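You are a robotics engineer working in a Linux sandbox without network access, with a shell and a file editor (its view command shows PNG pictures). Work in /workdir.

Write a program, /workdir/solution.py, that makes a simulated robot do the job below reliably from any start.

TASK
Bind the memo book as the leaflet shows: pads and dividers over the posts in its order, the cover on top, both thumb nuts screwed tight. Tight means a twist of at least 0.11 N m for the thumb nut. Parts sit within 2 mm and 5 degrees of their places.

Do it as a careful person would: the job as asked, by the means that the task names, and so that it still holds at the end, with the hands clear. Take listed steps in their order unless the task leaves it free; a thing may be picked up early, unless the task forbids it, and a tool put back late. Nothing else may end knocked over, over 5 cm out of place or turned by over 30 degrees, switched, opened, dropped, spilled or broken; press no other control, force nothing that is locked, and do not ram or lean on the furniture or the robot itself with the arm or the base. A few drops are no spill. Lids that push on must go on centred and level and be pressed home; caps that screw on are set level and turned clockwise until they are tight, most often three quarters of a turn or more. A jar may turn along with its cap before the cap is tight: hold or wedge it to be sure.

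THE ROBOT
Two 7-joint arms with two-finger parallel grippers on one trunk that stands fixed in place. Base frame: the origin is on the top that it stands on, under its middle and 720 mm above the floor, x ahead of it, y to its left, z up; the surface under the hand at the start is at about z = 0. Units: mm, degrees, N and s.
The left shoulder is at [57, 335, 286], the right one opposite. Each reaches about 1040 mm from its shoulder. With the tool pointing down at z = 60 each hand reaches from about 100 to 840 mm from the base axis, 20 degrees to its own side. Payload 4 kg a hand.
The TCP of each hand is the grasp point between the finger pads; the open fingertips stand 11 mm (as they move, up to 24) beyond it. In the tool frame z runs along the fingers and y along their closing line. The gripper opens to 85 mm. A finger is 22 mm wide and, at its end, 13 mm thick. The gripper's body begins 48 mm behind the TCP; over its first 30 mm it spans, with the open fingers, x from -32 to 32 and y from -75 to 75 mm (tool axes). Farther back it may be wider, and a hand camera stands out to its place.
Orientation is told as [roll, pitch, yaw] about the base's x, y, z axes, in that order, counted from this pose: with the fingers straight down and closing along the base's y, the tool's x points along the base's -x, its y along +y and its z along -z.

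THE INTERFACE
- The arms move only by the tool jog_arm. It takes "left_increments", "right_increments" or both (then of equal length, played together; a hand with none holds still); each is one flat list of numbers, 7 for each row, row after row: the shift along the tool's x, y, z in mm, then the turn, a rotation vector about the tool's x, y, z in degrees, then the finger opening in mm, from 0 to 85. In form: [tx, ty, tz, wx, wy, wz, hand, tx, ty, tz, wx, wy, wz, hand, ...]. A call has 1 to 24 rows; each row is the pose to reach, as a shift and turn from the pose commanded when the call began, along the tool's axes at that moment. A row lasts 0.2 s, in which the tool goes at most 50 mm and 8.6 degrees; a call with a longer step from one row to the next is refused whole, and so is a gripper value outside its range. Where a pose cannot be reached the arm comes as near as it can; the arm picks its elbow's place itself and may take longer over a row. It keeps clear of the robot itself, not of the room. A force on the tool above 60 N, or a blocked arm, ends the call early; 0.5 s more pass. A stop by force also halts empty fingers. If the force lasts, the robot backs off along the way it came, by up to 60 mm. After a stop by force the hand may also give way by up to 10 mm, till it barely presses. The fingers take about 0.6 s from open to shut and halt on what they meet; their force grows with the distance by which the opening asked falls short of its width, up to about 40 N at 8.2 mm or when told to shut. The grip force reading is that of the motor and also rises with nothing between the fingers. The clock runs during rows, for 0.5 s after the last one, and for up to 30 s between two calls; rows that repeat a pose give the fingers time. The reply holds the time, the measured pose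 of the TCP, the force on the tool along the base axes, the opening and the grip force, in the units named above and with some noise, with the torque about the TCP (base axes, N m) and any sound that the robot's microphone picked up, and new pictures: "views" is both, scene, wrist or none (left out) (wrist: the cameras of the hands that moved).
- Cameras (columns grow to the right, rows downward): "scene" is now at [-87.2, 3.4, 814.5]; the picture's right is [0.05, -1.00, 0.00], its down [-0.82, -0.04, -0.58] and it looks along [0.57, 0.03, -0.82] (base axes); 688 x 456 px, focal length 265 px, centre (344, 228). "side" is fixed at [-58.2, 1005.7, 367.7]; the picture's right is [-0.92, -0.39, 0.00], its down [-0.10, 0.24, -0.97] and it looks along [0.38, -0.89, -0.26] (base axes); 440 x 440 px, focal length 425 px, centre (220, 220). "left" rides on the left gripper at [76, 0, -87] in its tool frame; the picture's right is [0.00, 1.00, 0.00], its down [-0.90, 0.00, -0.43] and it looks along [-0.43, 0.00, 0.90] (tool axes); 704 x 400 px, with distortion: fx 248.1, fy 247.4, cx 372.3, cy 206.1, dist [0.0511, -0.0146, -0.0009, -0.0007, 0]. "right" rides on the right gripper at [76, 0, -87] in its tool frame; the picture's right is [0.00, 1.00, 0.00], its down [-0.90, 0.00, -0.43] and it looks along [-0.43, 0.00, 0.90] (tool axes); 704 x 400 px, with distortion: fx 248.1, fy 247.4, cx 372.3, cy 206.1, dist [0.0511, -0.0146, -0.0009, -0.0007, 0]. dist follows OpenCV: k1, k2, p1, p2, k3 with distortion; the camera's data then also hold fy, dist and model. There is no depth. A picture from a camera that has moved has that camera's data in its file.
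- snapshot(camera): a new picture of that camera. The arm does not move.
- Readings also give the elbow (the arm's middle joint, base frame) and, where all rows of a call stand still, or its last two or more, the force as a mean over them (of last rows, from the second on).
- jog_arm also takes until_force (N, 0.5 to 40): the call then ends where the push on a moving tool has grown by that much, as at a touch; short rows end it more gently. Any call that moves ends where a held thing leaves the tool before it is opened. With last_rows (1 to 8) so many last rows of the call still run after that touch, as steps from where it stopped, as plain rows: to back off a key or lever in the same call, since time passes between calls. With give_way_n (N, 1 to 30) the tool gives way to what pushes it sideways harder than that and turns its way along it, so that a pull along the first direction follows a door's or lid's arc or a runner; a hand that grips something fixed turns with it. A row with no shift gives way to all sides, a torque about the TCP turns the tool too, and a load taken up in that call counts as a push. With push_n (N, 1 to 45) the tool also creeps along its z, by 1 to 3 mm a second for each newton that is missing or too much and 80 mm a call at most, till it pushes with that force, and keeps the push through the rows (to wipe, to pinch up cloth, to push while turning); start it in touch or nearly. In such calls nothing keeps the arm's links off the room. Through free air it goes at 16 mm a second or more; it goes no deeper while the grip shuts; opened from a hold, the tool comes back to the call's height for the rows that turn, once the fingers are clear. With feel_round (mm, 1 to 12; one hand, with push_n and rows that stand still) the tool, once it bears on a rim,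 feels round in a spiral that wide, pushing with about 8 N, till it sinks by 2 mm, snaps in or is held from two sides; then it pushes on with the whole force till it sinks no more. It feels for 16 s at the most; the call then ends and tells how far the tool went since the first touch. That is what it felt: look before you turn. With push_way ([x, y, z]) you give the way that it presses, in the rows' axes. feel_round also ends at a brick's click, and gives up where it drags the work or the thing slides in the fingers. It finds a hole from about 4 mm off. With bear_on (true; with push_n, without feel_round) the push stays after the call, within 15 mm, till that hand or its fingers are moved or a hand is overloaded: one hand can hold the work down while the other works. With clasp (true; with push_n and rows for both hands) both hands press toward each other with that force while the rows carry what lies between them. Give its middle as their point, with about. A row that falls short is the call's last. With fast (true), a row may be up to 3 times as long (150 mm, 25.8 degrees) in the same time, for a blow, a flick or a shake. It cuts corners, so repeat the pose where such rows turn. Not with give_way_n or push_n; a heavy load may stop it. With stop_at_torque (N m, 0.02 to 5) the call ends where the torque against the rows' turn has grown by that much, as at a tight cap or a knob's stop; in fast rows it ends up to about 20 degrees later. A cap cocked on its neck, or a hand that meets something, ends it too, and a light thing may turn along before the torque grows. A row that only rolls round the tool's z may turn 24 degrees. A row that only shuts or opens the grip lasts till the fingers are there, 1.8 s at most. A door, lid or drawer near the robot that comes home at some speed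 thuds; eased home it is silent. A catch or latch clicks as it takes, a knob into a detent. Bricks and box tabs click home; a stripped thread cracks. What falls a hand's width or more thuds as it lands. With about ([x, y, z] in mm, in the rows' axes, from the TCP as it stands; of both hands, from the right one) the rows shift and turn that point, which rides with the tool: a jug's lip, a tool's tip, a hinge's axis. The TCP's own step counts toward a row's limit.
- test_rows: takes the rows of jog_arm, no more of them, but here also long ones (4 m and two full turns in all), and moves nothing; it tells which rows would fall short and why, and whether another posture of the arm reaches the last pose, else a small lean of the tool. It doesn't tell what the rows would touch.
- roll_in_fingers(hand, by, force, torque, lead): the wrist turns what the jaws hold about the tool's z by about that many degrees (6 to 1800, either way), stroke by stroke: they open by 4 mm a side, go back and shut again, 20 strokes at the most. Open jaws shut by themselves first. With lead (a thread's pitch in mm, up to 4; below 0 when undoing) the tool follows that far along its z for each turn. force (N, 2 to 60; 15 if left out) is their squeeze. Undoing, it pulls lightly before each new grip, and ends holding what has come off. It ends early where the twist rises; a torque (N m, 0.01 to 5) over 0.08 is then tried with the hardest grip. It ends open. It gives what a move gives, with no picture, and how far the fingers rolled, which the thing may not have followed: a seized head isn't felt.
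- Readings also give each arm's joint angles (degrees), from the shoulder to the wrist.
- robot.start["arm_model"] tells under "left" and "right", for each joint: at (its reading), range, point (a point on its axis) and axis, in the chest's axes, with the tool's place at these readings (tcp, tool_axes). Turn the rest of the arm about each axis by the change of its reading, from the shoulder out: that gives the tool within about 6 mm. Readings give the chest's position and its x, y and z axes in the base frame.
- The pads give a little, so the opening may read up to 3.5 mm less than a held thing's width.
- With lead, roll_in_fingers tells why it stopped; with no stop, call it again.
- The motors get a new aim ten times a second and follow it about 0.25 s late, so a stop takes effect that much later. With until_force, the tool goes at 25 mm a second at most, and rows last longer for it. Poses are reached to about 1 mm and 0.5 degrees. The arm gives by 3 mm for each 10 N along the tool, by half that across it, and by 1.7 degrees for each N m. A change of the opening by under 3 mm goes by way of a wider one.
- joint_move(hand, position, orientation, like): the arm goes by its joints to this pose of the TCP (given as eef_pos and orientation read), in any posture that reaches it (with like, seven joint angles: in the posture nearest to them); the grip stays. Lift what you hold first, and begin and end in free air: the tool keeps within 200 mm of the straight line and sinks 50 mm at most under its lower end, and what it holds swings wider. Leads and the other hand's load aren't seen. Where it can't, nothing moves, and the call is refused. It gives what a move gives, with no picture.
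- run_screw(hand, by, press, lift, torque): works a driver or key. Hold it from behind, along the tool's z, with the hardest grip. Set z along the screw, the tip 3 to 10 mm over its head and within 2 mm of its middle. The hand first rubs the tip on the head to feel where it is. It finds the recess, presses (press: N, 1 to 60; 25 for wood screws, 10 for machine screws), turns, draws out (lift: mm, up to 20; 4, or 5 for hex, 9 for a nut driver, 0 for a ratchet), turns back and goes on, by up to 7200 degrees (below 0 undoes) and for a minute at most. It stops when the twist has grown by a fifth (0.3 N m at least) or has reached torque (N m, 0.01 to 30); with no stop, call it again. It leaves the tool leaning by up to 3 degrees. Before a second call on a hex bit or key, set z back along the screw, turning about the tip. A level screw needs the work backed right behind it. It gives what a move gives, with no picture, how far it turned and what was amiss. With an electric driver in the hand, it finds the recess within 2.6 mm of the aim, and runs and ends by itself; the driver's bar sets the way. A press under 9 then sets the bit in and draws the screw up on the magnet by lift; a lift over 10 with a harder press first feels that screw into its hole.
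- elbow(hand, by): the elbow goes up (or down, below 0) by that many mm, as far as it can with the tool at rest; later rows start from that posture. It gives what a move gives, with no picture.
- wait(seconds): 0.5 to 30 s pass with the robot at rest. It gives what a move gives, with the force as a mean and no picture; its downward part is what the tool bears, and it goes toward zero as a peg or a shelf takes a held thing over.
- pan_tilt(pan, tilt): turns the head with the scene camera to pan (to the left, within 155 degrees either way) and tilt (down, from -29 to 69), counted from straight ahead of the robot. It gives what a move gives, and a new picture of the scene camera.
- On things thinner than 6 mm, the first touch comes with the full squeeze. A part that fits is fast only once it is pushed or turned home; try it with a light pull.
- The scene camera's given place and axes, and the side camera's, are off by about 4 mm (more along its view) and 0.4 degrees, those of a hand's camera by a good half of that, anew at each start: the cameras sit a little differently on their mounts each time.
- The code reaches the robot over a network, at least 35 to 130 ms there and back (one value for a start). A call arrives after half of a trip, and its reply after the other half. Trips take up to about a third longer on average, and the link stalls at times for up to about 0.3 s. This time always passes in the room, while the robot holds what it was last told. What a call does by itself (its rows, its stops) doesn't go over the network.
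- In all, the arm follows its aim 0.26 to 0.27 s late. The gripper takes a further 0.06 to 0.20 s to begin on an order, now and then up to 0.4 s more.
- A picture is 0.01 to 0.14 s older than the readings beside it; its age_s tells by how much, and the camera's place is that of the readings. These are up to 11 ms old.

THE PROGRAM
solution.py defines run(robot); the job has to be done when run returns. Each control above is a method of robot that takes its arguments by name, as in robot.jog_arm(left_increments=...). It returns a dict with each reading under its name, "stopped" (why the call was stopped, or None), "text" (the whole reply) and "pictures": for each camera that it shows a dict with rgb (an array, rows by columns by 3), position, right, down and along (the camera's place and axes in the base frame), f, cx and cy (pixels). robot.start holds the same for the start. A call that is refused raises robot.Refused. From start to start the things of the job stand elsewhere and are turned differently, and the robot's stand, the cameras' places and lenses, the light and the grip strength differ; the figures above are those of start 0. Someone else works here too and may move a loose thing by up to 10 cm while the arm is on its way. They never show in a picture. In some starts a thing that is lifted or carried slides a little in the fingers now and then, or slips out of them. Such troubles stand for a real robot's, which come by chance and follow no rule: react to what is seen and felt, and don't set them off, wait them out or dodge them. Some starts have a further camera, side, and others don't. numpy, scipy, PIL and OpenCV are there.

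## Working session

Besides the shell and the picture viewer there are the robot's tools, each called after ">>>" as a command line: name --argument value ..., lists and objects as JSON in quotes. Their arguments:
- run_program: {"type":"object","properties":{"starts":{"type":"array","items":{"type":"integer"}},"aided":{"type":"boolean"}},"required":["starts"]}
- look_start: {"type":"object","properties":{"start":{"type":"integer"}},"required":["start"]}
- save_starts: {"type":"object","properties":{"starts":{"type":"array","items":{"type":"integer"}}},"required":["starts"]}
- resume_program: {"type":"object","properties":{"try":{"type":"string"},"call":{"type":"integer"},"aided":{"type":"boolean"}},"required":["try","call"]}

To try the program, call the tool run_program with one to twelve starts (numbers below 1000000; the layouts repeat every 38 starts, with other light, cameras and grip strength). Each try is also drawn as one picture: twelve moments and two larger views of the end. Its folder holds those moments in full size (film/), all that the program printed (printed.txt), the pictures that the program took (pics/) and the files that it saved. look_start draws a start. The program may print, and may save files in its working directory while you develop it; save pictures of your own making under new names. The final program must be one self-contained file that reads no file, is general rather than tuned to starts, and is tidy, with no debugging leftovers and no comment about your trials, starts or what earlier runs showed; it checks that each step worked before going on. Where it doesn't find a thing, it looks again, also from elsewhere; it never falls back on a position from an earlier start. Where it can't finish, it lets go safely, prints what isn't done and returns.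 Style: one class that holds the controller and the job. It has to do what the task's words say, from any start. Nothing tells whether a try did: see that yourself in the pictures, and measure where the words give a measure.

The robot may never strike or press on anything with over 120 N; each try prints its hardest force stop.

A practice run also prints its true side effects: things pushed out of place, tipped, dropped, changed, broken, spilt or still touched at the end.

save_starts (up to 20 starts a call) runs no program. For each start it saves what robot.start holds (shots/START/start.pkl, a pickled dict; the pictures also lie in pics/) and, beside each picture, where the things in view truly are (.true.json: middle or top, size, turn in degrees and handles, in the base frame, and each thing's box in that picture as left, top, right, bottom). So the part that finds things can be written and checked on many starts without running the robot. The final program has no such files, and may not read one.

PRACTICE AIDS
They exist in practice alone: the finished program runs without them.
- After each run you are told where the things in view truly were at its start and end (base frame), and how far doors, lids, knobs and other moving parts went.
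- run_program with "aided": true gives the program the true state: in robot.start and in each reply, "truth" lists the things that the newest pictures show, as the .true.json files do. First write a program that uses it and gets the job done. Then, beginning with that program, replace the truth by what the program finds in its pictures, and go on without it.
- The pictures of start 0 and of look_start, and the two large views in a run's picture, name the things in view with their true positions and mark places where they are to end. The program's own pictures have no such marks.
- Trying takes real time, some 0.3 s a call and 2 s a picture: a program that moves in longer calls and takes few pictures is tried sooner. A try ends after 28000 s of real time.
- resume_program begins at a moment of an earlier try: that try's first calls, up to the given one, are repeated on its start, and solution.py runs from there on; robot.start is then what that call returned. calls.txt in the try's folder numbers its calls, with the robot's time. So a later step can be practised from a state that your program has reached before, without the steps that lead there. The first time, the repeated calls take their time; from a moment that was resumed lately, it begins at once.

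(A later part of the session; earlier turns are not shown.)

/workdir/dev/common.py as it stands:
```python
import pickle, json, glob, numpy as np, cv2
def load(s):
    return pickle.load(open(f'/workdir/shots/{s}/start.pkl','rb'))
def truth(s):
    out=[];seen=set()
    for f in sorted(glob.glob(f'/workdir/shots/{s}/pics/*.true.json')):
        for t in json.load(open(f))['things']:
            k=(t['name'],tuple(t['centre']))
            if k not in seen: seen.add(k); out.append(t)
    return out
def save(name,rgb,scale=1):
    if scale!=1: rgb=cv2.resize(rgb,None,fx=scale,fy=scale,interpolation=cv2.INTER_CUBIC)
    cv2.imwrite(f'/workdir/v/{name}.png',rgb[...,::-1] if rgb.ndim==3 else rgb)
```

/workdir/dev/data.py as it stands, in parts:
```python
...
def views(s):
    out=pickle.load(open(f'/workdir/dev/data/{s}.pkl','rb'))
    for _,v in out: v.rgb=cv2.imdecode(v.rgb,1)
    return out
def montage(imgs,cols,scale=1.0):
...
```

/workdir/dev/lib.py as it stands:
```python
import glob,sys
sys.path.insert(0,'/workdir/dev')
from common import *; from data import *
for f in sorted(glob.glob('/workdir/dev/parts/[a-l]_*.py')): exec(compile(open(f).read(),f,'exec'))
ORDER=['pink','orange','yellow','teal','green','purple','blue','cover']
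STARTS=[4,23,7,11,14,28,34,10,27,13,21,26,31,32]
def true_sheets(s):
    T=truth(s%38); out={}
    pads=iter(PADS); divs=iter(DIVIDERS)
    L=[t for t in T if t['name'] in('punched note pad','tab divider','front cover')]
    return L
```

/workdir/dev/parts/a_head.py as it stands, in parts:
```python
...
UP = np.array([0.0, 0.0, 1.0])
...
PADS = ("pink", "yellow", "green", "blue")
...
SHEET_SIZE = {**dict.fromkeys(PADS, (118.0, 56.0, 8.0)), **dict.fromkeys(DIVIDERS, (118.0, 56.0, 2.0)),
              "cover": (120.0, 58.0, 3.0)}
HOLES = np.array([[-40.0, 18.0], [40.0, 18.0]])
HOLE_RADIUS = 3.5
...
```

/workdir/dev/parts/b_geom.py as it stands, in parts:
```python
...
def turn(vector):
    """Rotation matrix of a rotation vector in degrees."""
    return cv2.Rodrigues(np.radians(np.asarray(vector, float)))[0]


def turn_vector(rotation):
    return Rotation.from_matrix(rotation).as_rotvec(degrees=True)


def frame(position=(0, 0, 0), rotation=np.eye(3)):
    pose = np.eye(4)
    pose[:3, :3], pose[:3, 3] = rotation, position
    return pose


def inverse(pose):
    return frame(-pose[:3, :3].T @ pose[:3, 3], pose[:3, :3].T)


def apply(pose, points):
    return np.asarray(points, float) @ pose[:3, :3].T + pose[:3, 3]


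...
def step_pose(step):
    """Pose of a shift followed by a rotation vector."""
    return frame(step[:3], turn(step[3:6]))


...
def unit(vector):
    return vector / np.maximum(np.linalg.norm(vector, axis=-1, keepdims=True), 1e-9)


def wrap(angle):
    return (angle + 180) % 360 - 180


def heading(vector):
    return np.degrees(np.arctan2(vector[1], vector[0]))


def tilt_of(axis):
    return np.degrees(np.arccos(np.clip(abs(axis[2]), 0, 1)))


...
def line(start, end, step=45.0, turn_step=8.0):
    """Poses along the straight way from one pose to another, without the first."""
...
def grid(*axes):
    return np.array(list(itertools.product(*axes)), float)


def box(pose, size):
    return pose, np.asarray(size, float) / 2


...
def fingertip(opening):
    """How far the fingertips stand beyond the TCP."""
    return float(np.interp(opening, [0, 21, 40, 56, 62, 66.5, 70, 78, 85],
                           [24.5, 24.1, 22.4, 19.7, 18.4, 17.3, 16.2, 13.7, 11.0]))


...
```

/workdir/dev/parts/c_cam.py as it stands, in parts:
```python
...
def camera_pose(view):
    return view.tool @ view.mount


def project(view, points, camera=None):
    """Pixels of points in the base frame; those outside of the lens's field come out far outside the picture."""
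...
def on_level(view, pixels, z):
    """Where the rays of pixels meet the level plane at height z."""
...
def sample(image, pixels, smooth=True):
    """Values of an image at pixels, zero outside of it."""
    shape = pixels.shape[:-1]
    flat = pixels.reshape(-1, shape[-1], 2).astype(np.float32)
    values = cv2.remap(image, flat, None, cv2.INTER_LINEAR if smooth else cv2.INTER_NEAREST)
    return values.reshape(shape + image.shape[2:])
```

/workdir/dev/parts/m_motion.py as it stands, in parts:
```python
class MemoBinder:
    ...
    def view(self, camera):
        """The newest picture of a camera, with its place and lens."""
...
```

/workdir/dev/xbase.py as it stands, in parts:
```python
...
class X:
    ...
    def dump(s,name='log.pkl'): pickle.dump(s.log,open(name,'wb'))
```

View /workdir/v/a.png

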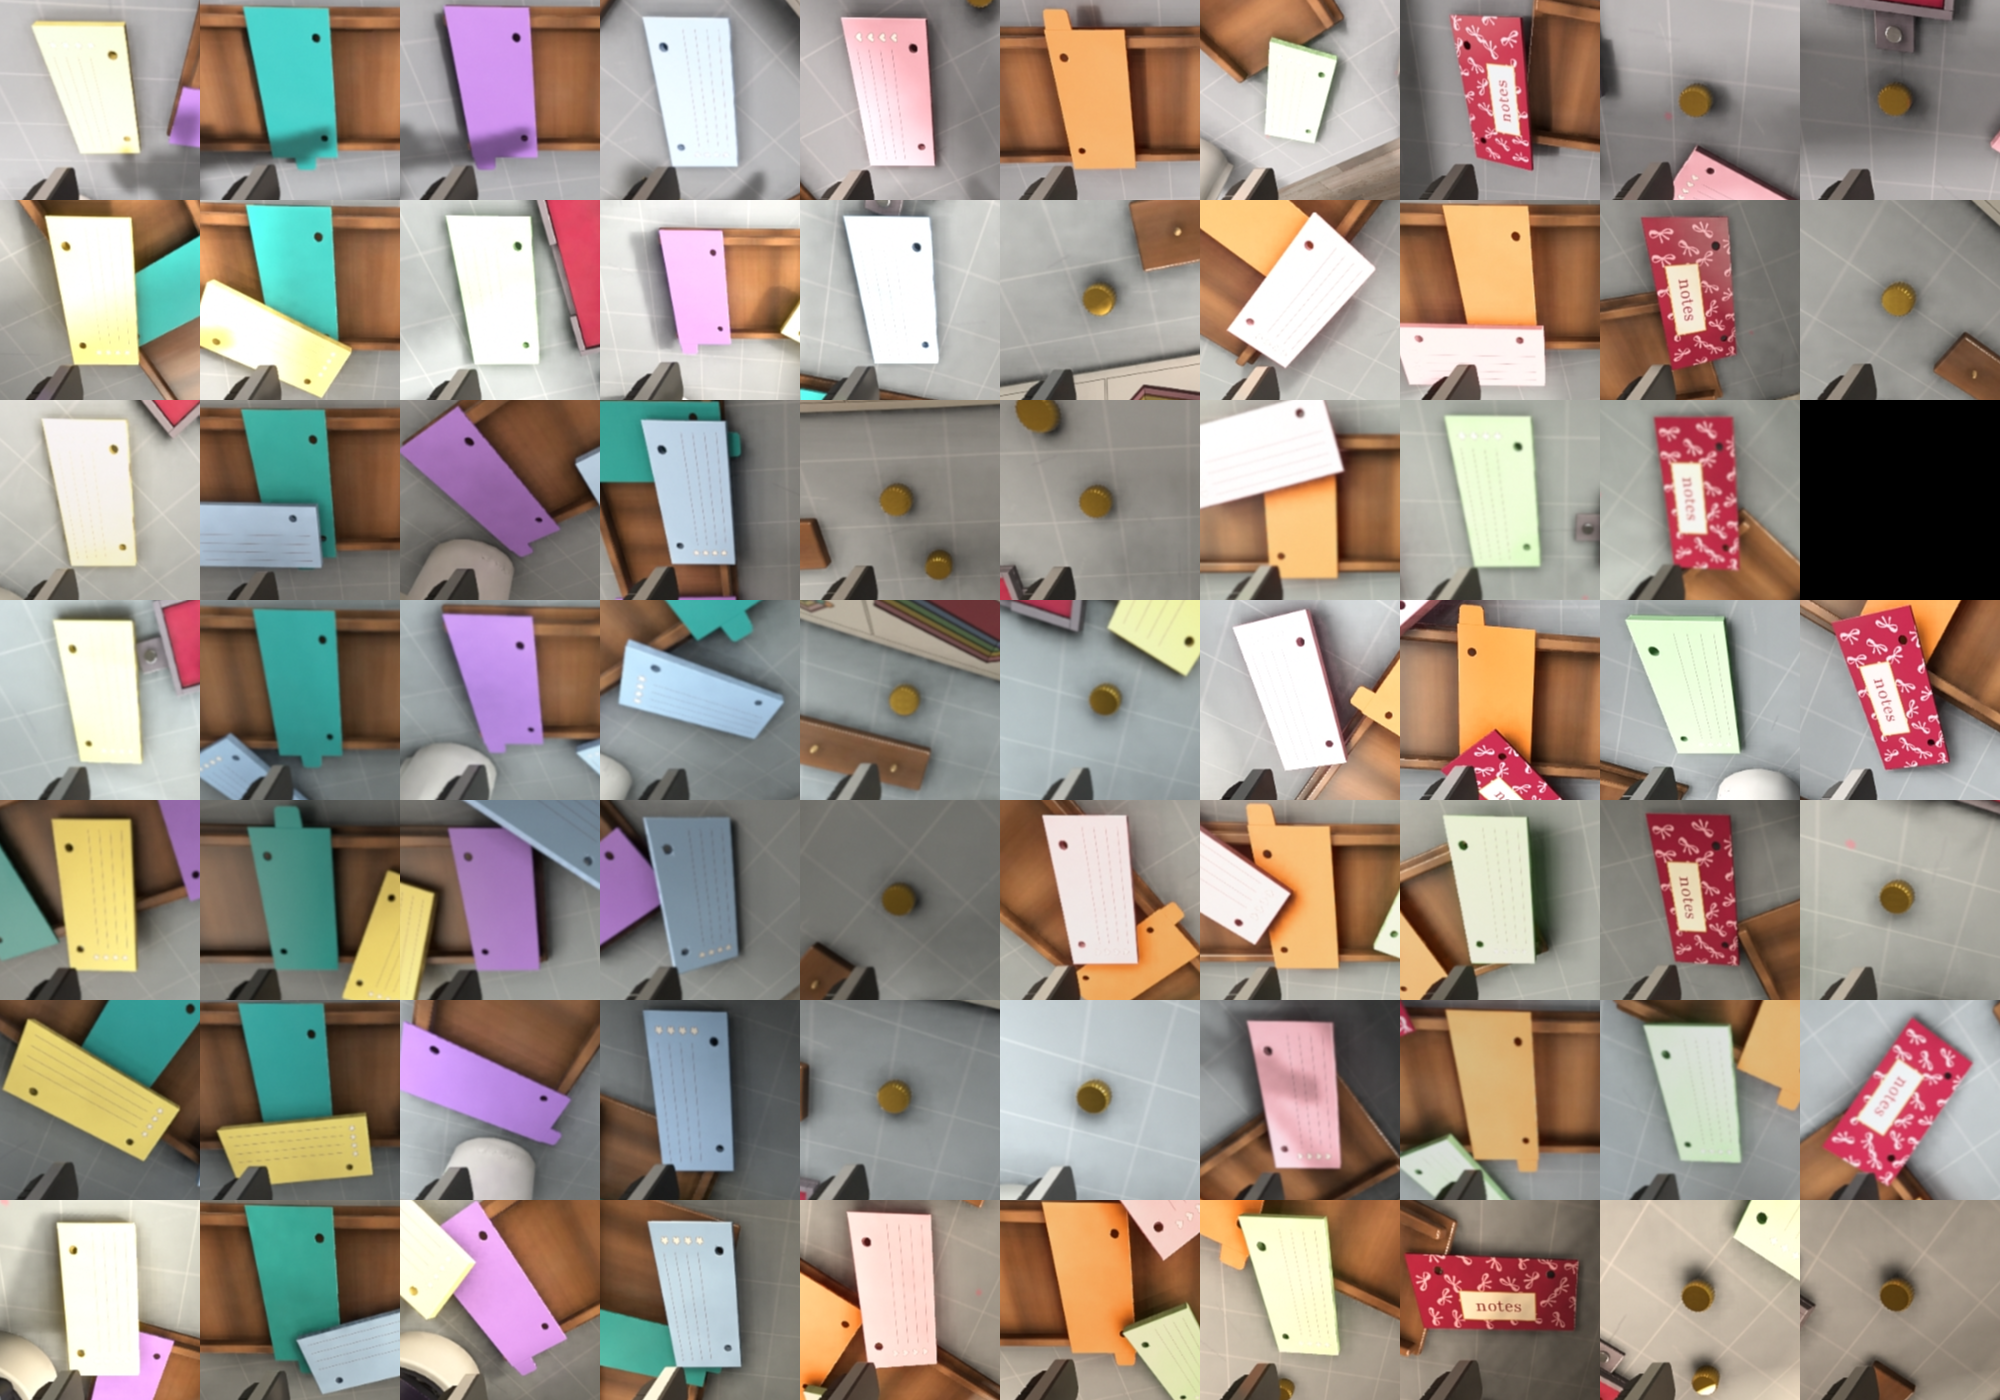

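View /workdir/v/b.png

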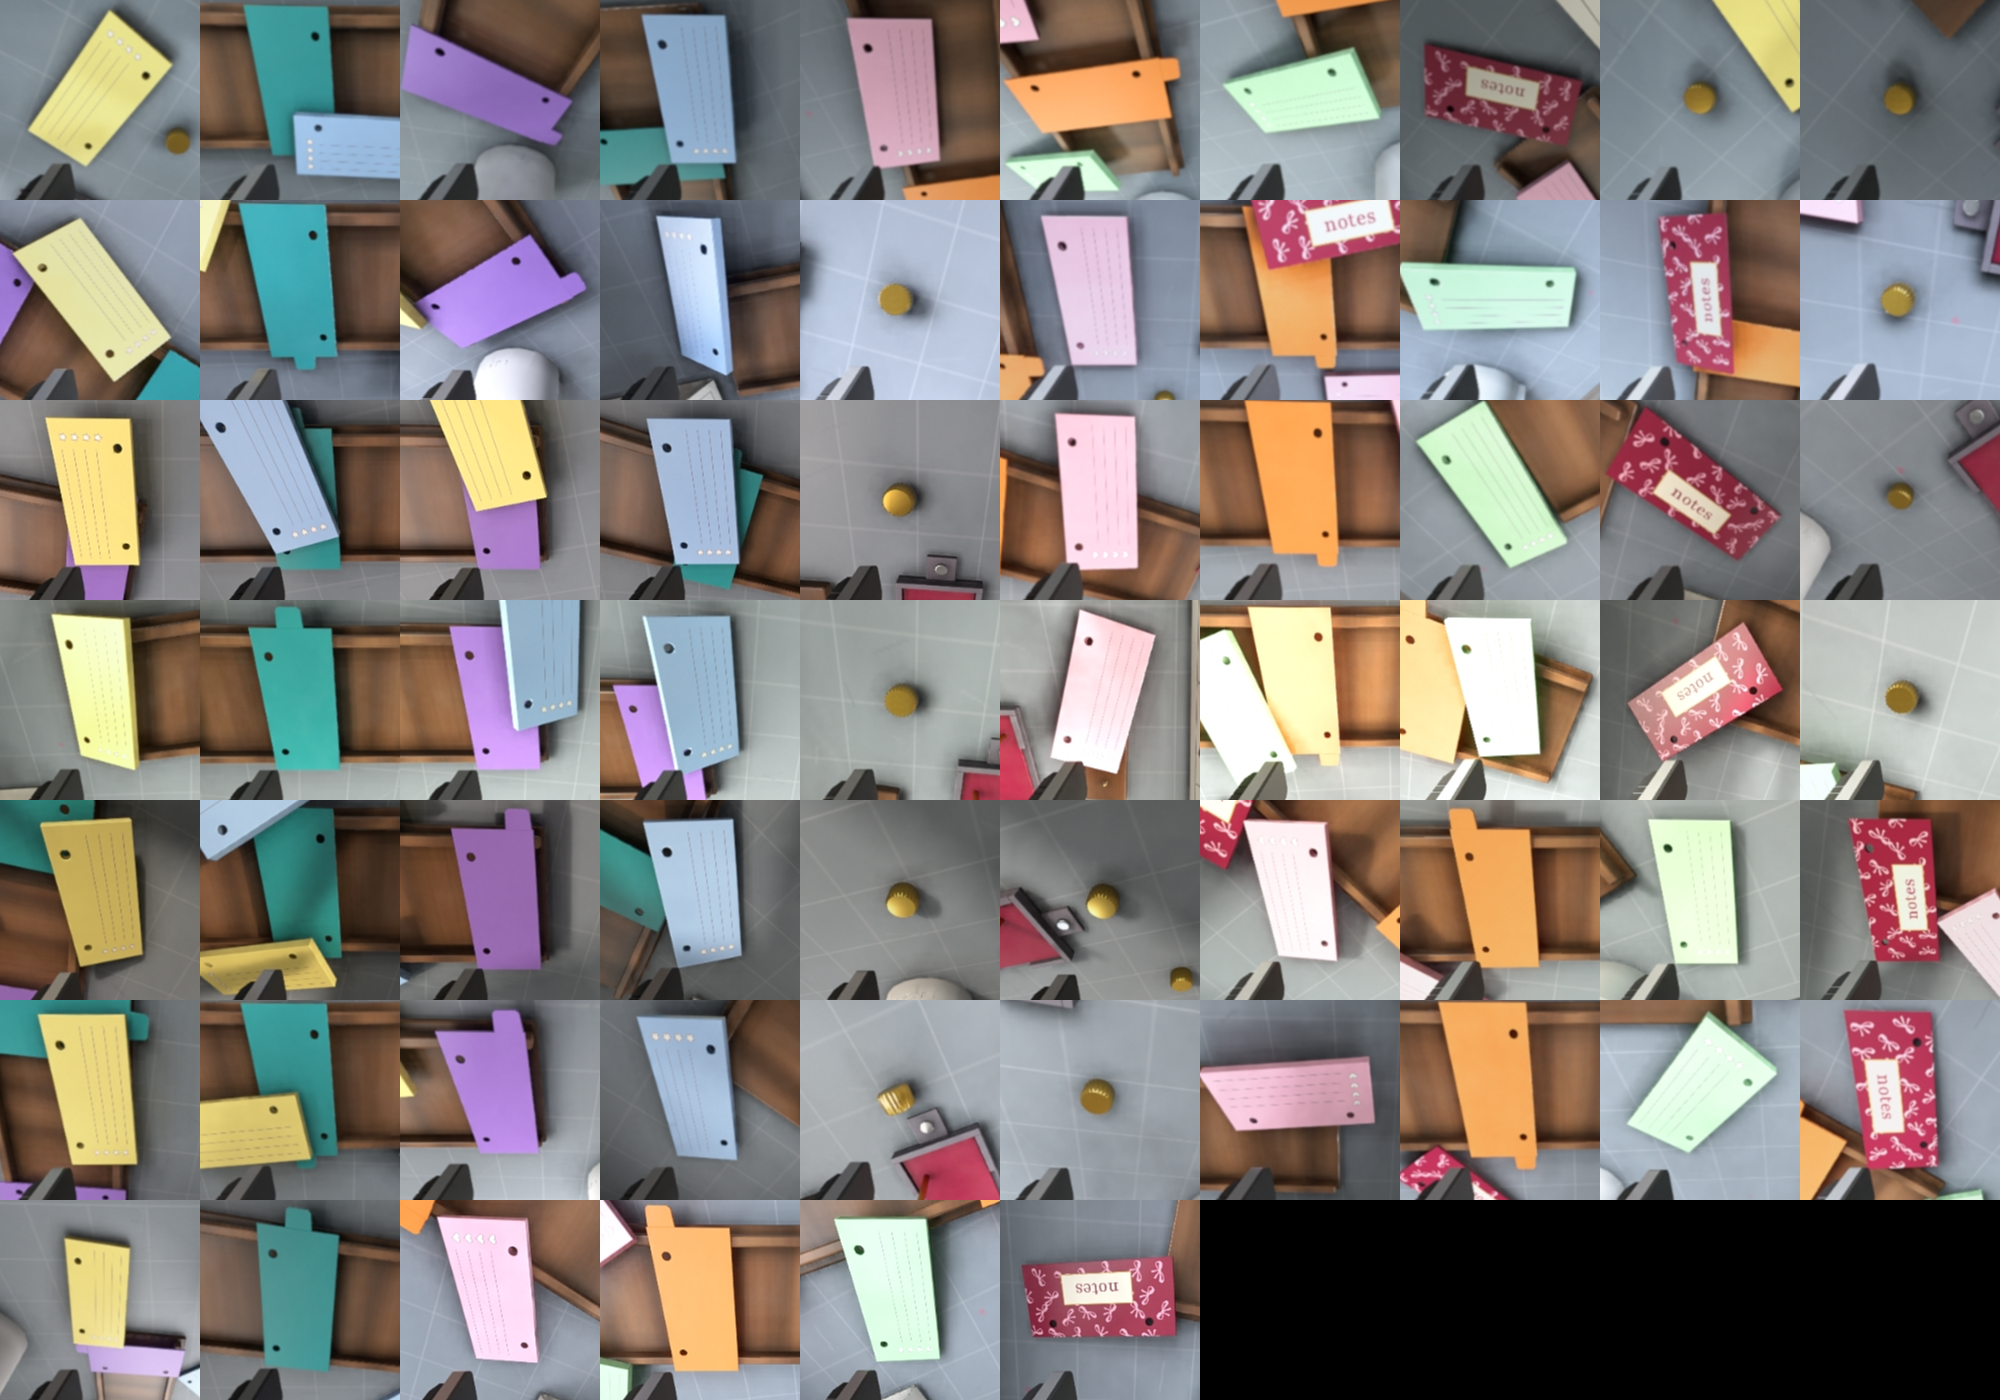

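```bash
cd /workdir; cat > dev/parts/d_fit.py <<'E'


def hand_mask(view):
    """Pixels that the camera's own hand does not hide."""
    free = np.full(view.rgb.shape[:2], 255, np.uint8)
    if view.opening is not None:
        half, tip = view.opening / 2, fingertip(view.opening)
        for sign in (-1, 1):
            finger = grid((-12, 12), (half - 0.5, half + 10), (tip + 1, tip - 40))
            links = grid((-20, 20), (half - 4, half + 24), (tip - 38, tip - 46))
            knuckle = grid((-22, 22), (12, 75), (-48,))
            for part in (finger, np.vstack([finger[1::2], links]), np.vstack([links, knuckle])):
                corners = project(view, apply(view.tool, part * [1, sign, 1]))
                cv2.fillConvexPoly(free, cv2.convexHull(corners.round().astype(np.int32)), 0)
        free[-26:] = 0
    return cv2.erode(free, np.ones((5, 5), np.uint8), borderValue=0)


def prepare(view):
    """Adds what the searches need to a view: slopes, colours against the grey of the table, and the hand's mask."""
    view.image = cv2.GaussianBlur(view.rgb.astype(np.float32), (0, 0), 0.5)
    view.slopes = [cv2.Sobel(view.image, cv2.CV_32F, *order, scale=1 / 8) for order in ((1, 0), (0, 1))]
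    view.free = hand_mask(view)
    logs = np.log(view.image + 8)
    tint = np.dstack([logs[..., 0] - logs[..., 2], logs[..., 1] - (logs[..., 0] + logs[..., 2]) / 2]) * [0.707, 0.816]
    rows, columns = np.mgrid[0:tint.shape[0]:6, 0:tint.shape[1]:6]
    ground = on_level(view, np.dstack([columns, rows]), 0)
    usable = (view.free[::6, ::6] > 0) & (view.image[::6, ::6].max(-1) < 235)
    near = usable & (np.abs(ground[..., 0] - 230) < 240)
    tints, grey = tint[::6, ::6][near if near.sum() > 300 else usable], np.zeros(2)
    for spread in (0.2, 0.1, 0.05, 0.03, 0.03):
        weights = np.exp(-((tints - grey) ** 2).sum(1) / 2 / spread ** 2) + 1e-12
        grey = weights @ tints / weights.sum()
    view.tint = (tint - grey).astype(np.float32)
    view.light = logs.mean(-1)
    view.light -= np.average(view.light[::6, ::6][near if near.sum() > 300 else usable], weights=weights)
    return view


# ------------------------------------------------------------------------------------------------ fitting outlines

def slab_outline(size, holes=(), spacing=5.0):
    """Points round a slab's face and its holes: place, outward direction and depth of the side below."""
    half, rows = np.array(size) / 2, []
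    for axis, sign in itertools.product((0, 1), (-1, 1)):
        outward, along = np.eye(3)[axis] * sign, np.eye(3)[1 - axis]
        for place in np.linspace(-1, 1, int(size[1 - axis] / spacing)) * (half[1 - axis] - 3):
            rows.append([*(outward * half + along * place + UP * half), *outward, size[2]])
    for hole, outward in itertools.product(holes, circle(10)):
        rows.append([*(np.r_[hole, half[2]] + outward * HOLE_RADIUS), *-outward, 0])
    return np.array(rows)


def circle(count):
    angles = np.arange(count) * 2 * np.pi / count
    return np.c_[np.cos(angles), np.sin(angles), np.zeros(count)]


def find_edges(view, outline, pose, reach, likeness=None, hidden=None):
    """Looks across an outline's visible edges for steps in the picture."""
    eye = apply(inverse(pose), camera_pose(view)[:3, 3])
    facing = (((eye - outline[:, :3]) * outline[:, 3:6]).sum(1) > 0) & (outline[:, 6] > 0)
    edges = np.vstack([outline, outline[facing]])
    lower = np.arange(len(edges)) >= len(outline)
    points, outward = edges[:, :3] - np.outer(lower * edges[:, 6], UP), edges[:, 3:6]
    pixels, beside, beyond = project(view, apply(pose, [points, points + np.cross(UP, outward), points + outward]))
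    along = unit(beside - pixels)
    across = along[:, ::-1] * [1, -1]
    across *= np.sign(((beyond - pixels) * across).sum(1))[:, None]
    offsets = np.arange(-reach, reach + 0.1, 0.5 if reach < 7 else 1.0)
    track = pixels[:, None] + offsets[:, None] * across[:, None]
    slopes = np.stack([sample(slope, track) for slope in view.slopes], -1)
    step, slant = (np.linalg.norm(np.einsum("nocd,nd->noc", slopes, way), axis=-1) for way in (across, along))
    peak = step >= ndimage.maximum_filter1d(step, 3, axis=1, mode="constant", cval=1e9)
    strength = np.maximum(step - slant - 1.0, 0)
    weights = peak * strength / (strength + 7) * (sample(view.free, track, False) > 0)
    if likeness is not None:
        inside, outside = (sample(likeness, track + shift * across[:, None]) for shift in (-2.5, 2.5))
        fitting = 0.1 + 0.9 * inside * (1 - 0.65 * outside)
        weights *= np.where(lower[:, None], np.maximum(fitting, 0.35 * (1 - outside)), fitting)
    weights[(edges[:, 6] == 0)[:, None] & (np.abs(offsets) > 4)] = 0
    seen = sample(view.free, pixels[:, None], False)[:, 0] > 0
    if hidden:
        seen &= ~is_hidden(view, apply(pose, points), hidden)
    return SimpleNamespace(view=view, points=points[seen], pixels=pixels[seen], across=across[seen], offsets=offsets,
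                           weights=weights[seen], rim=~lower[seen] & (edges[seen, 6] > 0), hole=edges[seen, 6] == 0)


def is_hidden(view, points, solids):
    """Whether boxes stand between the camera and points."""
    hidden = np.zeros(len(points), bool)
    for pose, half in solids:
        eye, ends = (apply(inverse(pose), p) for p in (camera_pose(view)[:3, 3], points))
        with np.errstate(divide="ignore", invalid="ignore"):
            cuts = np.sort((np.array([-half - [1, 1, 0], half + [1, 1, 0]])[:, None] - eye) / (ends - eye), axis=0)
        enter, leave = cuts[0].max(1), cuts[1].min(1)
        hidden |= (enter < leave) & (enter < 0.998) & (leave > 0)
    return hidden


def settle(found, jacobian, stiffness, slack, spreads):
    """The step that lays an outline on the steps found beside it, trusting near ones more and more."""
    weights, offsets = np.vstack([edges.weights for edges in found]), found[0].offsets
    step = np.zeros(jacobian.shape[1])
    for spread in spreads:
        shares = weights * np.exp(-((offsets - (jacobian @ step)[:, None]) / spread) ** 2 / 2)
        total = shares.sum(1) + 1e-9
        trusted = jacobian.T * (total / (total + 0.15)) / spread ** 2
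        step = np.linalg.solve(trusted @ jacobian + np.diag(stiffness), trusted @ (shares @ offsets / total) - stiffness * slack)
    return step


def fit_outline(views, outline, pose, leeway, reaches, likeness=None, hidden=None):
    """Moves a pose till the outline lies on edges in all views; leeway is the expected error of its six values."""
    start, stiffness = pose, 1 / np.maximum(leeway, 1e-3) ** 2
    for reach in reaches:
        found = [find_edges(view, outline, pose, reach, likeness and likeness(view), hidden) for view in views]
        nudged = np.array([pose @ step_pose(step) for step in np.eye(6) * 0.1])
        jacobian = np.vstack([((project(edges.view, np.stack([apply(other, edges.points) for other in nudged]))
                                - edges.pixels) * edges.across).sum(-1).T * 10 for edges in found])
        gone = inverse(start) @ pose
        slack = np.r_[gone[:3, 3], turn_vector(gone[:3, :3])]
        pose = pose @ step_pose(settle(found, jacobian, stiffness, slack, np.geomspace(reach / 2, reach / 5, 6)))
    return pose


def support(views, outline, pose, likeness=None, hidden=None):
    """How well the rim and the holes of an outline lie on edges, and how much of the rim is in view."""
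    found = [find_edges(view, outline, pose, 2.5, likeness and likeness(view), hidden) for view in views]
    hit = np.concatenate([np.minimum((edges.weights * np.exp(-(edges.offsets / 1.3) ** 4)).max(1, initial=0) / 0.3, 1)
                          for edges in found])
    rim, hole = (np.concatenate([getattr(edges, part) for edges in found]) for part in ("rim", "hole"))
    in_view = rim.sum() / (outline[:, 6] > 0).sum()
    return hit[~hole].sum() / ((~hole).sum() + 5), hit[hole].sum() / (hole.sum() + 2), in_view
E
cat >> dev/lib.py <<'E'
def tp(s):
    return dict(zip(ORDER,true_sheets(s)))
def tpose(t,tilt=(0,0)):
    P=frame(t['centre'],turn(UP*t['yaw'])@turn([*tilt,0]))
    return P@frame((-6.5,0,0)) if t['name']=='tab divider' else P
def draw(im,view,outline,pose,col=(0,0,255),sc=1):
    for p in project(view,apply(pose,outline[:,:3])): cv2.circle(im,(int(round((p[0]*sc+(sc-1)/2)*16)),int(round((p[1]*sc+(sc-1)/2)*16))),12,col,-1,cv2.LINE_AA,4)
E
cat > dev/t1.py <<'E'
from lib import *
import time
ims=[];out={}
for s in STARTS:
    V=views(s); T=tp(s)
    for n,t in T.items():
        W=[prepare(v) for g,v in V if isinstance(g,dict) and g['centre']==t['centre']]
        if not W: continue
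        O=slab_outline(SHEET_SIZE[n],HOLES); best=None; t0=time.time()
        for a in (range(0,360,30) if t['tilt']>2 else [0]):
            P=tpose(t,t['tilt']*np.array([np.cos(np.radians(a)),np.sin(np.radians(a))]))
            P=fit_outline(W,O,P,np.array([5,5,5,5,5,5.]),(8,4,2.5))
            sc=support(W,O,P)
            if best is None or sc[0]+sc[1]*.5>best[0]: best=(sc[0]+sc[1]*.5,P,sc)
        P=best[1]; out[s,n]=P
        print(s,n,W[0].camera[0],np.round(P[:3,3]-tpose(t)[:3,3],1),round(wrap(heading(P[:,0])-t['yaw']),1),t['tilt'],round(tilt_of(P[:,2]),1),np.round(best[2],2)) if s in(4,23,13) else None
pickle.dump(out,open('/workdir/dev/data/poses.pkl','wb'))
ims=[]
for op,v in ((85,W[0]),):
    im=v.rgb.copy(); im[v.free==0,0]=160; ims.append(im)
L=pickle.load(open('/workdir/runs/004_start4/log.pkl','rb')); print(type(L),len(L),type(L[0]),[type(x) for x in L[0]] if isinstance(L[0],tuple) else L[0].keys())
save('a',montage(ims,1))
E
cd dev; time python t1.py; cat mont.py
```

```text
4 pink l [2.2 2.3 1.1] -0.4 0 0.3 [0.93 0.95 1.93]
4 orange l [ 3.6 -0.5  0.6] 0.4 0 0.3 [0.94 0.91 1.88]
4 yellow r [0.5 1.5 0.4] 0.3 0 0.8 [0.95 0.94 2.  ]
4 teal r [-1.   0.5  0.8] -0.4 0 0.6 [0.95 0.88 1.97]
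4 green l [2.8 2.6 0.1] -0.7 3 3.6 [0.96 0.93 2.  ]
4 purple r [-1.1  0.3  0.9] -0.4 0 0.4 [0.94 0.91 1.99]
4 blue r [-0.7  1.4  0.7] 0.2 0 0.4 [0.96 0.94 1.9 ]
4 cover l [3.5 0.1 0.8] -0.5 22 21.3 [0.83 0.92 1.9 ]
23 pink l [0.8 1.1 1.5] -0.4 0 0.8 [0.9  0.91 1.96]
23 orange l [0.1 1.5 2.2] 0.0 0 0.5 [0.73 0.52 1.97]
23 yellow r [-1.1  0.6  1.5] -0.3 0 0.6 [0.97 0.83 1.93]
23 teal r [0.1 1.3 0.8] -0.1 0 0.1 [0.68 0.61 2.  ]
23 green r [0.7 1.5 1.1] -0.3 0 0.9 [0.97 0.82 1.94]
23 purple r [-0.3  1.6  0.2] -0.6 0 0.4 [0.94 0.92 2.  ]
23 blue r [-0.4  1.5  1.6] -0.2 2 2.2 [0.9  0.82 1.93]
23 cover l [-0.5  1.9  1.4] 0.0 26 26.1 [0.86 0.95 1.94]
13 pink l [0.4 4.2 1.4] -0.5 16 15.9 [0.85 0.93 1.9 ]
13 orange l [1.1 3.9 1.8] -0.5 0 0.5 [0.93 0.89 2.  ]
13 yellow r [ 0.9  0.4 -1.5] 0.1 0 0.1 [0.95 0.95 1.93]
13 teal r [ 0.1  0.1 -0.4] 0.2 0 1.0 [0.58 0.29 1.9 ]
13 green l [3.4 2.5 1.3] -0.3 0 0.2 [0.84 0.9  2.  ]
13 purple r [-0.   0.1 -1.2] 0.2 0 0.2 [0.61 0.6  1.91]
13 blue r [ 0.3 -0.  -0.8] 0.0 0 0.5 [0.94 0.94 1.94]
13 cover l [-0.9  4.1  1.3] 0.0 3 3.4 [0.93 0.93 2.  ]
<class 'list'> 41 <class 'tuple'> [<class 'str'>, <class 'str'>, <class 'dict'>, <class 'dict'>]
import sys,pickle,cv2,numpy as np
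L=pickle.load(open(sys.argv[1]+'/log.pkl','rb'))
I=[]
for name,tag,k,r in L:
    for n,p in r['pictures'].items():
        if n in('left','right'):
            i=p['rgb'][:,130:614].copy(); cv2.putText(i,f'{len(I)} {tag}',(5,20),0,.6,(255,255,0),2); I.append(i)
if len(sys.argv)>2: I=[I[int(a)] for a in sys.argv[2:]]
while len(I)%3: I.append(I[0]*0)
cv2.imwrite('/workdir/v/a.png',np.vstack([np.hstack(I[i:i+3]) for i in range(0,len(I),3)])[...,::-1])
real	0m11.996s
user	0m11.714s
sys	0m0.448s
```

```bash
cd /workdir/dev; cat > t2.py <<'E'
from lib import *
PO=pickle.load(open('data/poses.pkl','rb'))
COL=dict(pink=(255,120,200),orange=(255,140,0),yellow=(220,220,0),teal=(0,170,170),green=(0,220,0),purple=(150,0,220),blue=(60,120,255),cover=(200,0,0),wood=(120,70,20),nut=(255,255,255),table=(128,128,128),back=(255,0,80))
S={k:[] for k in COL}; HO={k:[] for k in PADS}
for s in STARTS:
    V=[(g,prepare(v)) for g,v in views(s) if v.camera!='scene']; T=truth(s)
    B={n:box(PO[s,n],SHEET_SIZE[n]) for n in ORDER if (s,n) in PO}
    def add(k,v,pts,hid,D=S):
        px=project(v,pts)[:,None]; ok=(sample(v.free,px,False)[:,0]>0)&~is_hidden(v,pts,hid)
        if ok.sum(): D[k].append(np.c_[sample(v.tint,px)[:,0],sample(v.light,px)[:,0],sample(v.image,px)[:,0]][ok])
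    for g,v in V:
        if g in('start','leaflet'): continue
        for n,(P,h) in B.items():
            if np.linalg.norm(P[:3,3]-camera_pose(v)[:3,3])>(400 if g=='survey' else 260): continue
            hid=[b for m,b in B.items() if m!=n]
            add(n,v,apply(P,grid(np.linspace(-45,45,6),(-19,-8,3),(h[2],))),hid)
        for t in T:
            if isinstance(g,dict) and t['name']=='thumb nut' and g['centre']==t['centre']: add('nut',v,grid((-5,0,5),(-5,0,5),(4,))+t['centre'],[])
            if t['name']=='page rest' and np.linalg.norm(t['centre']-camera_pose(v)[:3,3])<350: add('wood',v,apply(frame(t['centre'],turn(UP*t['yaw'])),grid((-30,0,30),np.linspace(-150,150,7),(-3,))),[(p,h+6) for p,h in B.values()])
            if t['name']=='back cover' and g=='book':
                add('back',v,grid((-18,-8),(-30,0,30),(-23,))+t['centre'],[])
                add('table',v,grid((-140,-70,60),(-130,-90,90,130),(-31,))+t['centre'],[(p,h+8) for p,h in B.values()])
S={k:np.vstack(v) for k,v in S.items()}
pickle.dump(S,open('data/colours.pkl','wb'))
A=np.zeros((800,1600,3),np.uint8)
for k,d in S.items():
    ch=np.hypot(d[:,0],d[:,1]); hue=np.degrees(np.arctan2(d[:,1],d[:,0]))
    print(k,len(d),'chroma',np.percentile(ch,[3,20,50,97]).round(2),'light',np.percentile(d[:,2],[3,50,97]).round(2))
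    for r in d[np.random.permutation(len(d))[:1500]]:
        cv2.circle(A,(int(350+r[0]*300),int(350-r[1]*300)),1,COL[k],-1)
        cv2.circle(A,(int(850+np.hypot(r[0],r[1])*450),int(400-r[2]*200)),1,COL[k],-1)
for u in np.arange(-1,1.6,.5): cv2.line(A,(int(350+u*300),345),(int(350+u*300),355),(255,255,255))
save('a',A)
E
python t2.py
```

```text
pink 1392 chroma [0.01 0.03 0.09 0.24] light [0.17 0.36 0.58]
orange 1440 chroma [0.15 0.41 0.57 0.94] light [-0.19  0.04  0.26]
yellow 1619 chroma [0.01 0.05 0.36 0.54] light [0.2  0.36 0.58]
teal 1213 chroma [0.32 0.61 0.7  0.81] light [-0.36 -0.13  0.13]
green 1269 chroma [0.01 0.02 0.07 0.16] light [0.21 0.31 0.45]
purple 1071 chroma [0.24 0.31 0.33 0.36] light [-0.07  0.17  0.41]
blue 1341 chroma [0.02 0.07 0.15 0.19] light [-0.    0.35  0.62]
cover 1062 chroma [0.03 0.13 0.26 0.9 ] light [-0.6   0.11  0.51]
wood 2211 chroma [0.17 0.38 0.48 0.59] light [-0.88 -0.5  -0.04]
nut 468 chroma [0.16 0.72 0.83 0.9 ] light [-1.05 -0.53  0.23]
table 544 chroma [0.   0.   0.01 0.03] light [-0.31  0.06  0.26]
back 432 chroma [0.68 0.74 0.78 0.87] light [-0.6  -0.47 -0.3 ]
```

View /workdir/v/a.png

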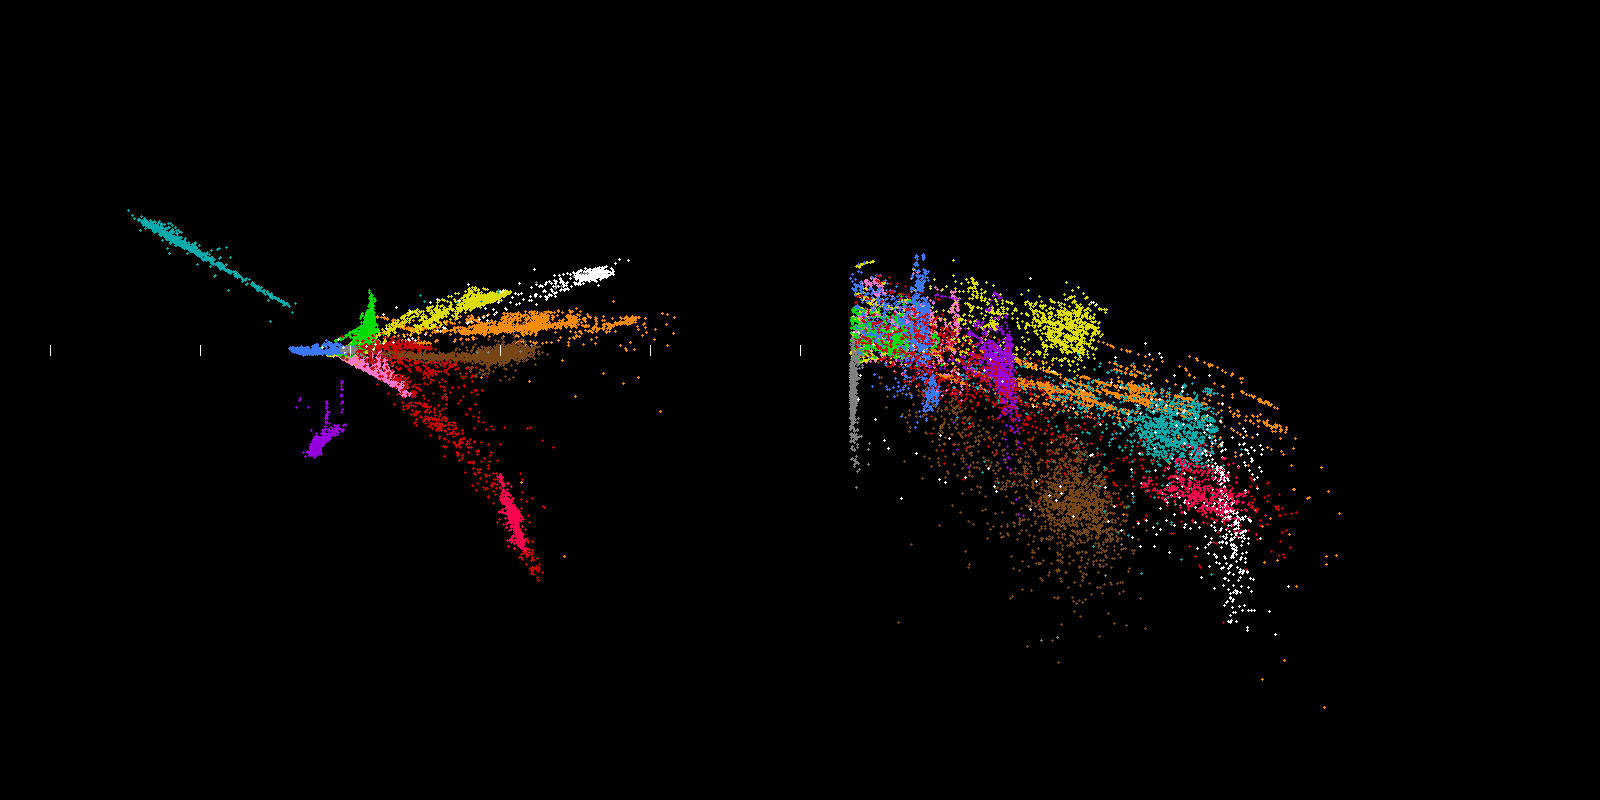

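```bash
cd /workdir/dev; cat > t3.py <<'E'
from lib import *
ims=[]
for s in STARTS:
    for g,v in views(s):
        if g=='leaflet':
            t=[t for t in truth(s) if t['name']=='leaflet'][0]
            P=frame(t['centre'],turn(UP*(t['yaw']+90))@turn([0,-52.6,0])@turn(UP*-90))
            G=np.dstack([*np.meshgrid(np.arange(-240,240,.75),np.arange(170,-170,-.75)),np.zeros((454,640))])
            if len(ims)<2: ims.append(v.rgb)
            if len(ims)<6: ims.append(sample(v.rgb,project(v,apply(P,G))))
            print(s,t['centre'],t['size'],t['yaw'],t.get('tilt'),t.get('foot_top_z'))
save('a',montage(ims,3))
for s in range(0,38,3): 
    d=load(s); print(s,d['left_eef_pos'],d['left_orientation'],d['right_eef_pos'],d['right_orientation'])
E
python t3.py
```

```text
7 [607.0, 80.0, 118.0] [420.0, 235.0, 236.0] -90.0 0 [0.0, 236.0]
11 [607.0, 80.0, 118.0] [420.0, 235.0, 236.0] -90.0 0 [0.0, 236.0]
14 [607.0, -320.0, 118.0] [420.0, 235.0, 236.0] -90.0 0 [0.0, 236.0]
28 [587.0, 11.0, 118.0] [420.0, 235.0, 236.0] -85.0 0 [0.0, 236.0]
10 [600.0, 10.0, 118.0] [420.0, 235.0, 236.0] -92.0 0 [0.0, 236.0]
27 [596.0, -158.0, 118.0] [420.0, 235.0, 236.0] -90.0 0 [0.0, 236.0]
21 [593.0, -327.0, 118.0] [420.0, 235.0, 236.0] -88.0 0 [0.0, 236.0]
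26 [597.0, -209.0, 118.0] [420.0, 235.0, 236.0] -92.0 0 [0.0, 236.0]
31 [590.0, -119.0, 118.0] [420.0, 235.0, 236.0] -89.0 0 [0.0, 236.0]
0 [539.6, 287.6, 248.6] [0.0, 0.0, 0.0] [365.9, -87.5, 335.3] [0.0, 0.0, 0.0]
3 [453.1, -79.7, 299.9] [0.0, 0.0, 0.0] [433.2, -615.1, 243.3] [0.0, 0.0, 0.0]
6 [439.2, 569.1, 301.7] [0.0, 0.0, 0.0] [373.8, 43.5, 296.4] [0.0, 0.0, 0.0]
9 [415.9, 196.3, 336.8] [0.0, 0.0, 0.0] [488.7, -238.0, 288.2] [0.0, -0.1, 0.0]
12 [471.8, 587.9, 306.2] [0.0, 0.0, 0.0] [374.2, 38.6, 312.5] [0.0, 0.0, 0.0]
15 [423.3, 179.8, 260.0] [0.0, 0.0, 0.0] [433.3, -154.3, 256.3] [-0.1, -0.1, 0.0]
18 [447.6, 551.9, 267.9] [0.0, 0.0, 0.0] [376.0, 10.1, 342.0] [0.0, 0.0, 0.0]
21 [452.3, -82.4, 297.4] [0.0, 0.0, 0.0] [444.9, -607.0, 284.5] [-0.1, 0.0, 0.1]
24 [453.7, 298.9, 327.9] [0.0, 0.0, 0.0] [443.7, -121.6, 337.3] [0.0, 0.0, 0.0]
27 [543.3, -2.0, 305.4] [0.0, 0.0, 0.0] [461.4, -587.3, 285.1] [0.0, 0.0, 0.0]
30 [375.1, 29.9, 269.6] [0.0, 0.0, 0.0] [438.8, -424.2, 327.0] [0.0, -0.1, 0.1]
33 [543.1, 16.0, 310.9] [0.0, 0.0, 0.0] [506.8, -493.0, 282.4] [0.0, 0.0, 0.0]
36 [543.0, 18.8, 323.4] [0.0, 0.0, 0.0] [467.1, -589.7, 242.0] [0.0, 0.0, 0.1]
```

View /workdir/v/a.png

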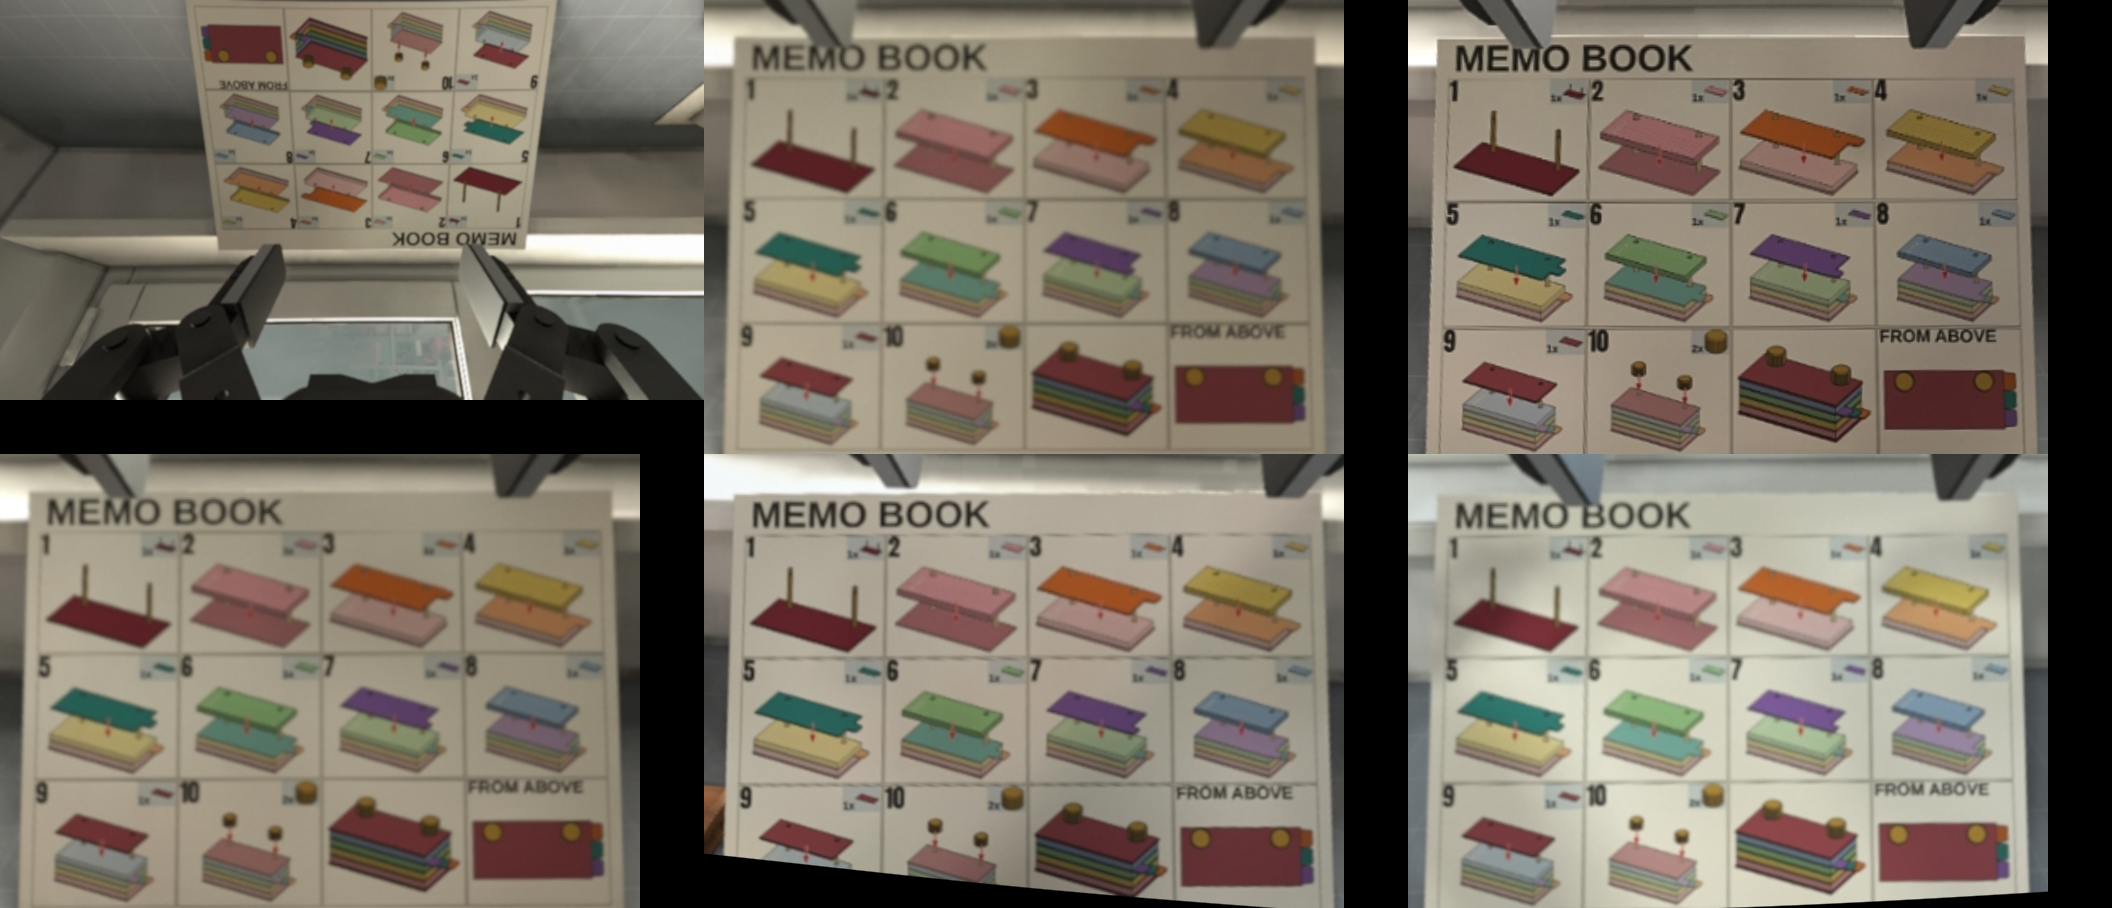

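```bash
cd /workdir/dev; cat > t4.py <<'E'
from lib import *
ims=[]
BOOK={13:(290,-420),14:(290,-320),17:(290,-320),18:(290,180),25:(290,-420)}
for s in STARTS[:10]:
    B=[t['centre'] for t in truth(s) if t['name']=='back cover']; B=B[0] if B else BOOK[s]
    for v in [v for g,v in views(s) if g=='book'][:2]:
        for y in (-40,40):
            c=project(v,np.array([[B[0]+18,B[1]+y,42.]]))[0]
            ims.append(cv2.resize(cv2.getRectSubPix(v.rgb,(56,56),tuple(map(float,c))),None,fx=4,fy=4,interpolation=cv2.INTER_CUBIC))
save('a',montage(ims,8))
E
python t4.py; cd ..; python dev/mont.py runs/004_start4 >/dev/null; python - <<'E'
import cv2
a=cv2.imread('/workdir/v/a.png'); print(a.shape)
E
cd dev; python t4.py; cd ..; python - <<'E'
import sys,pickle,cv2,numpy as np
L=pickle.load(open('runs/004_start4/log.pkl','rb'))
I=[]
for name,tag,k,r in L:
    for n,p in r['pictures'].items():
        if n in('left','right'):
            i=p['rgb'][:300,170:574].copy(); cv2.putText(i,f'{len(I)} {tag}',(5,20),0,.6,(255,255,0),2); I.append(i)
sys.path.insert(0,'dev'); from data import *; from common import *
print(len(I)); save('b',montage(I[:15],5))
E
```

```text
(2400, 1452, 3)
16
```

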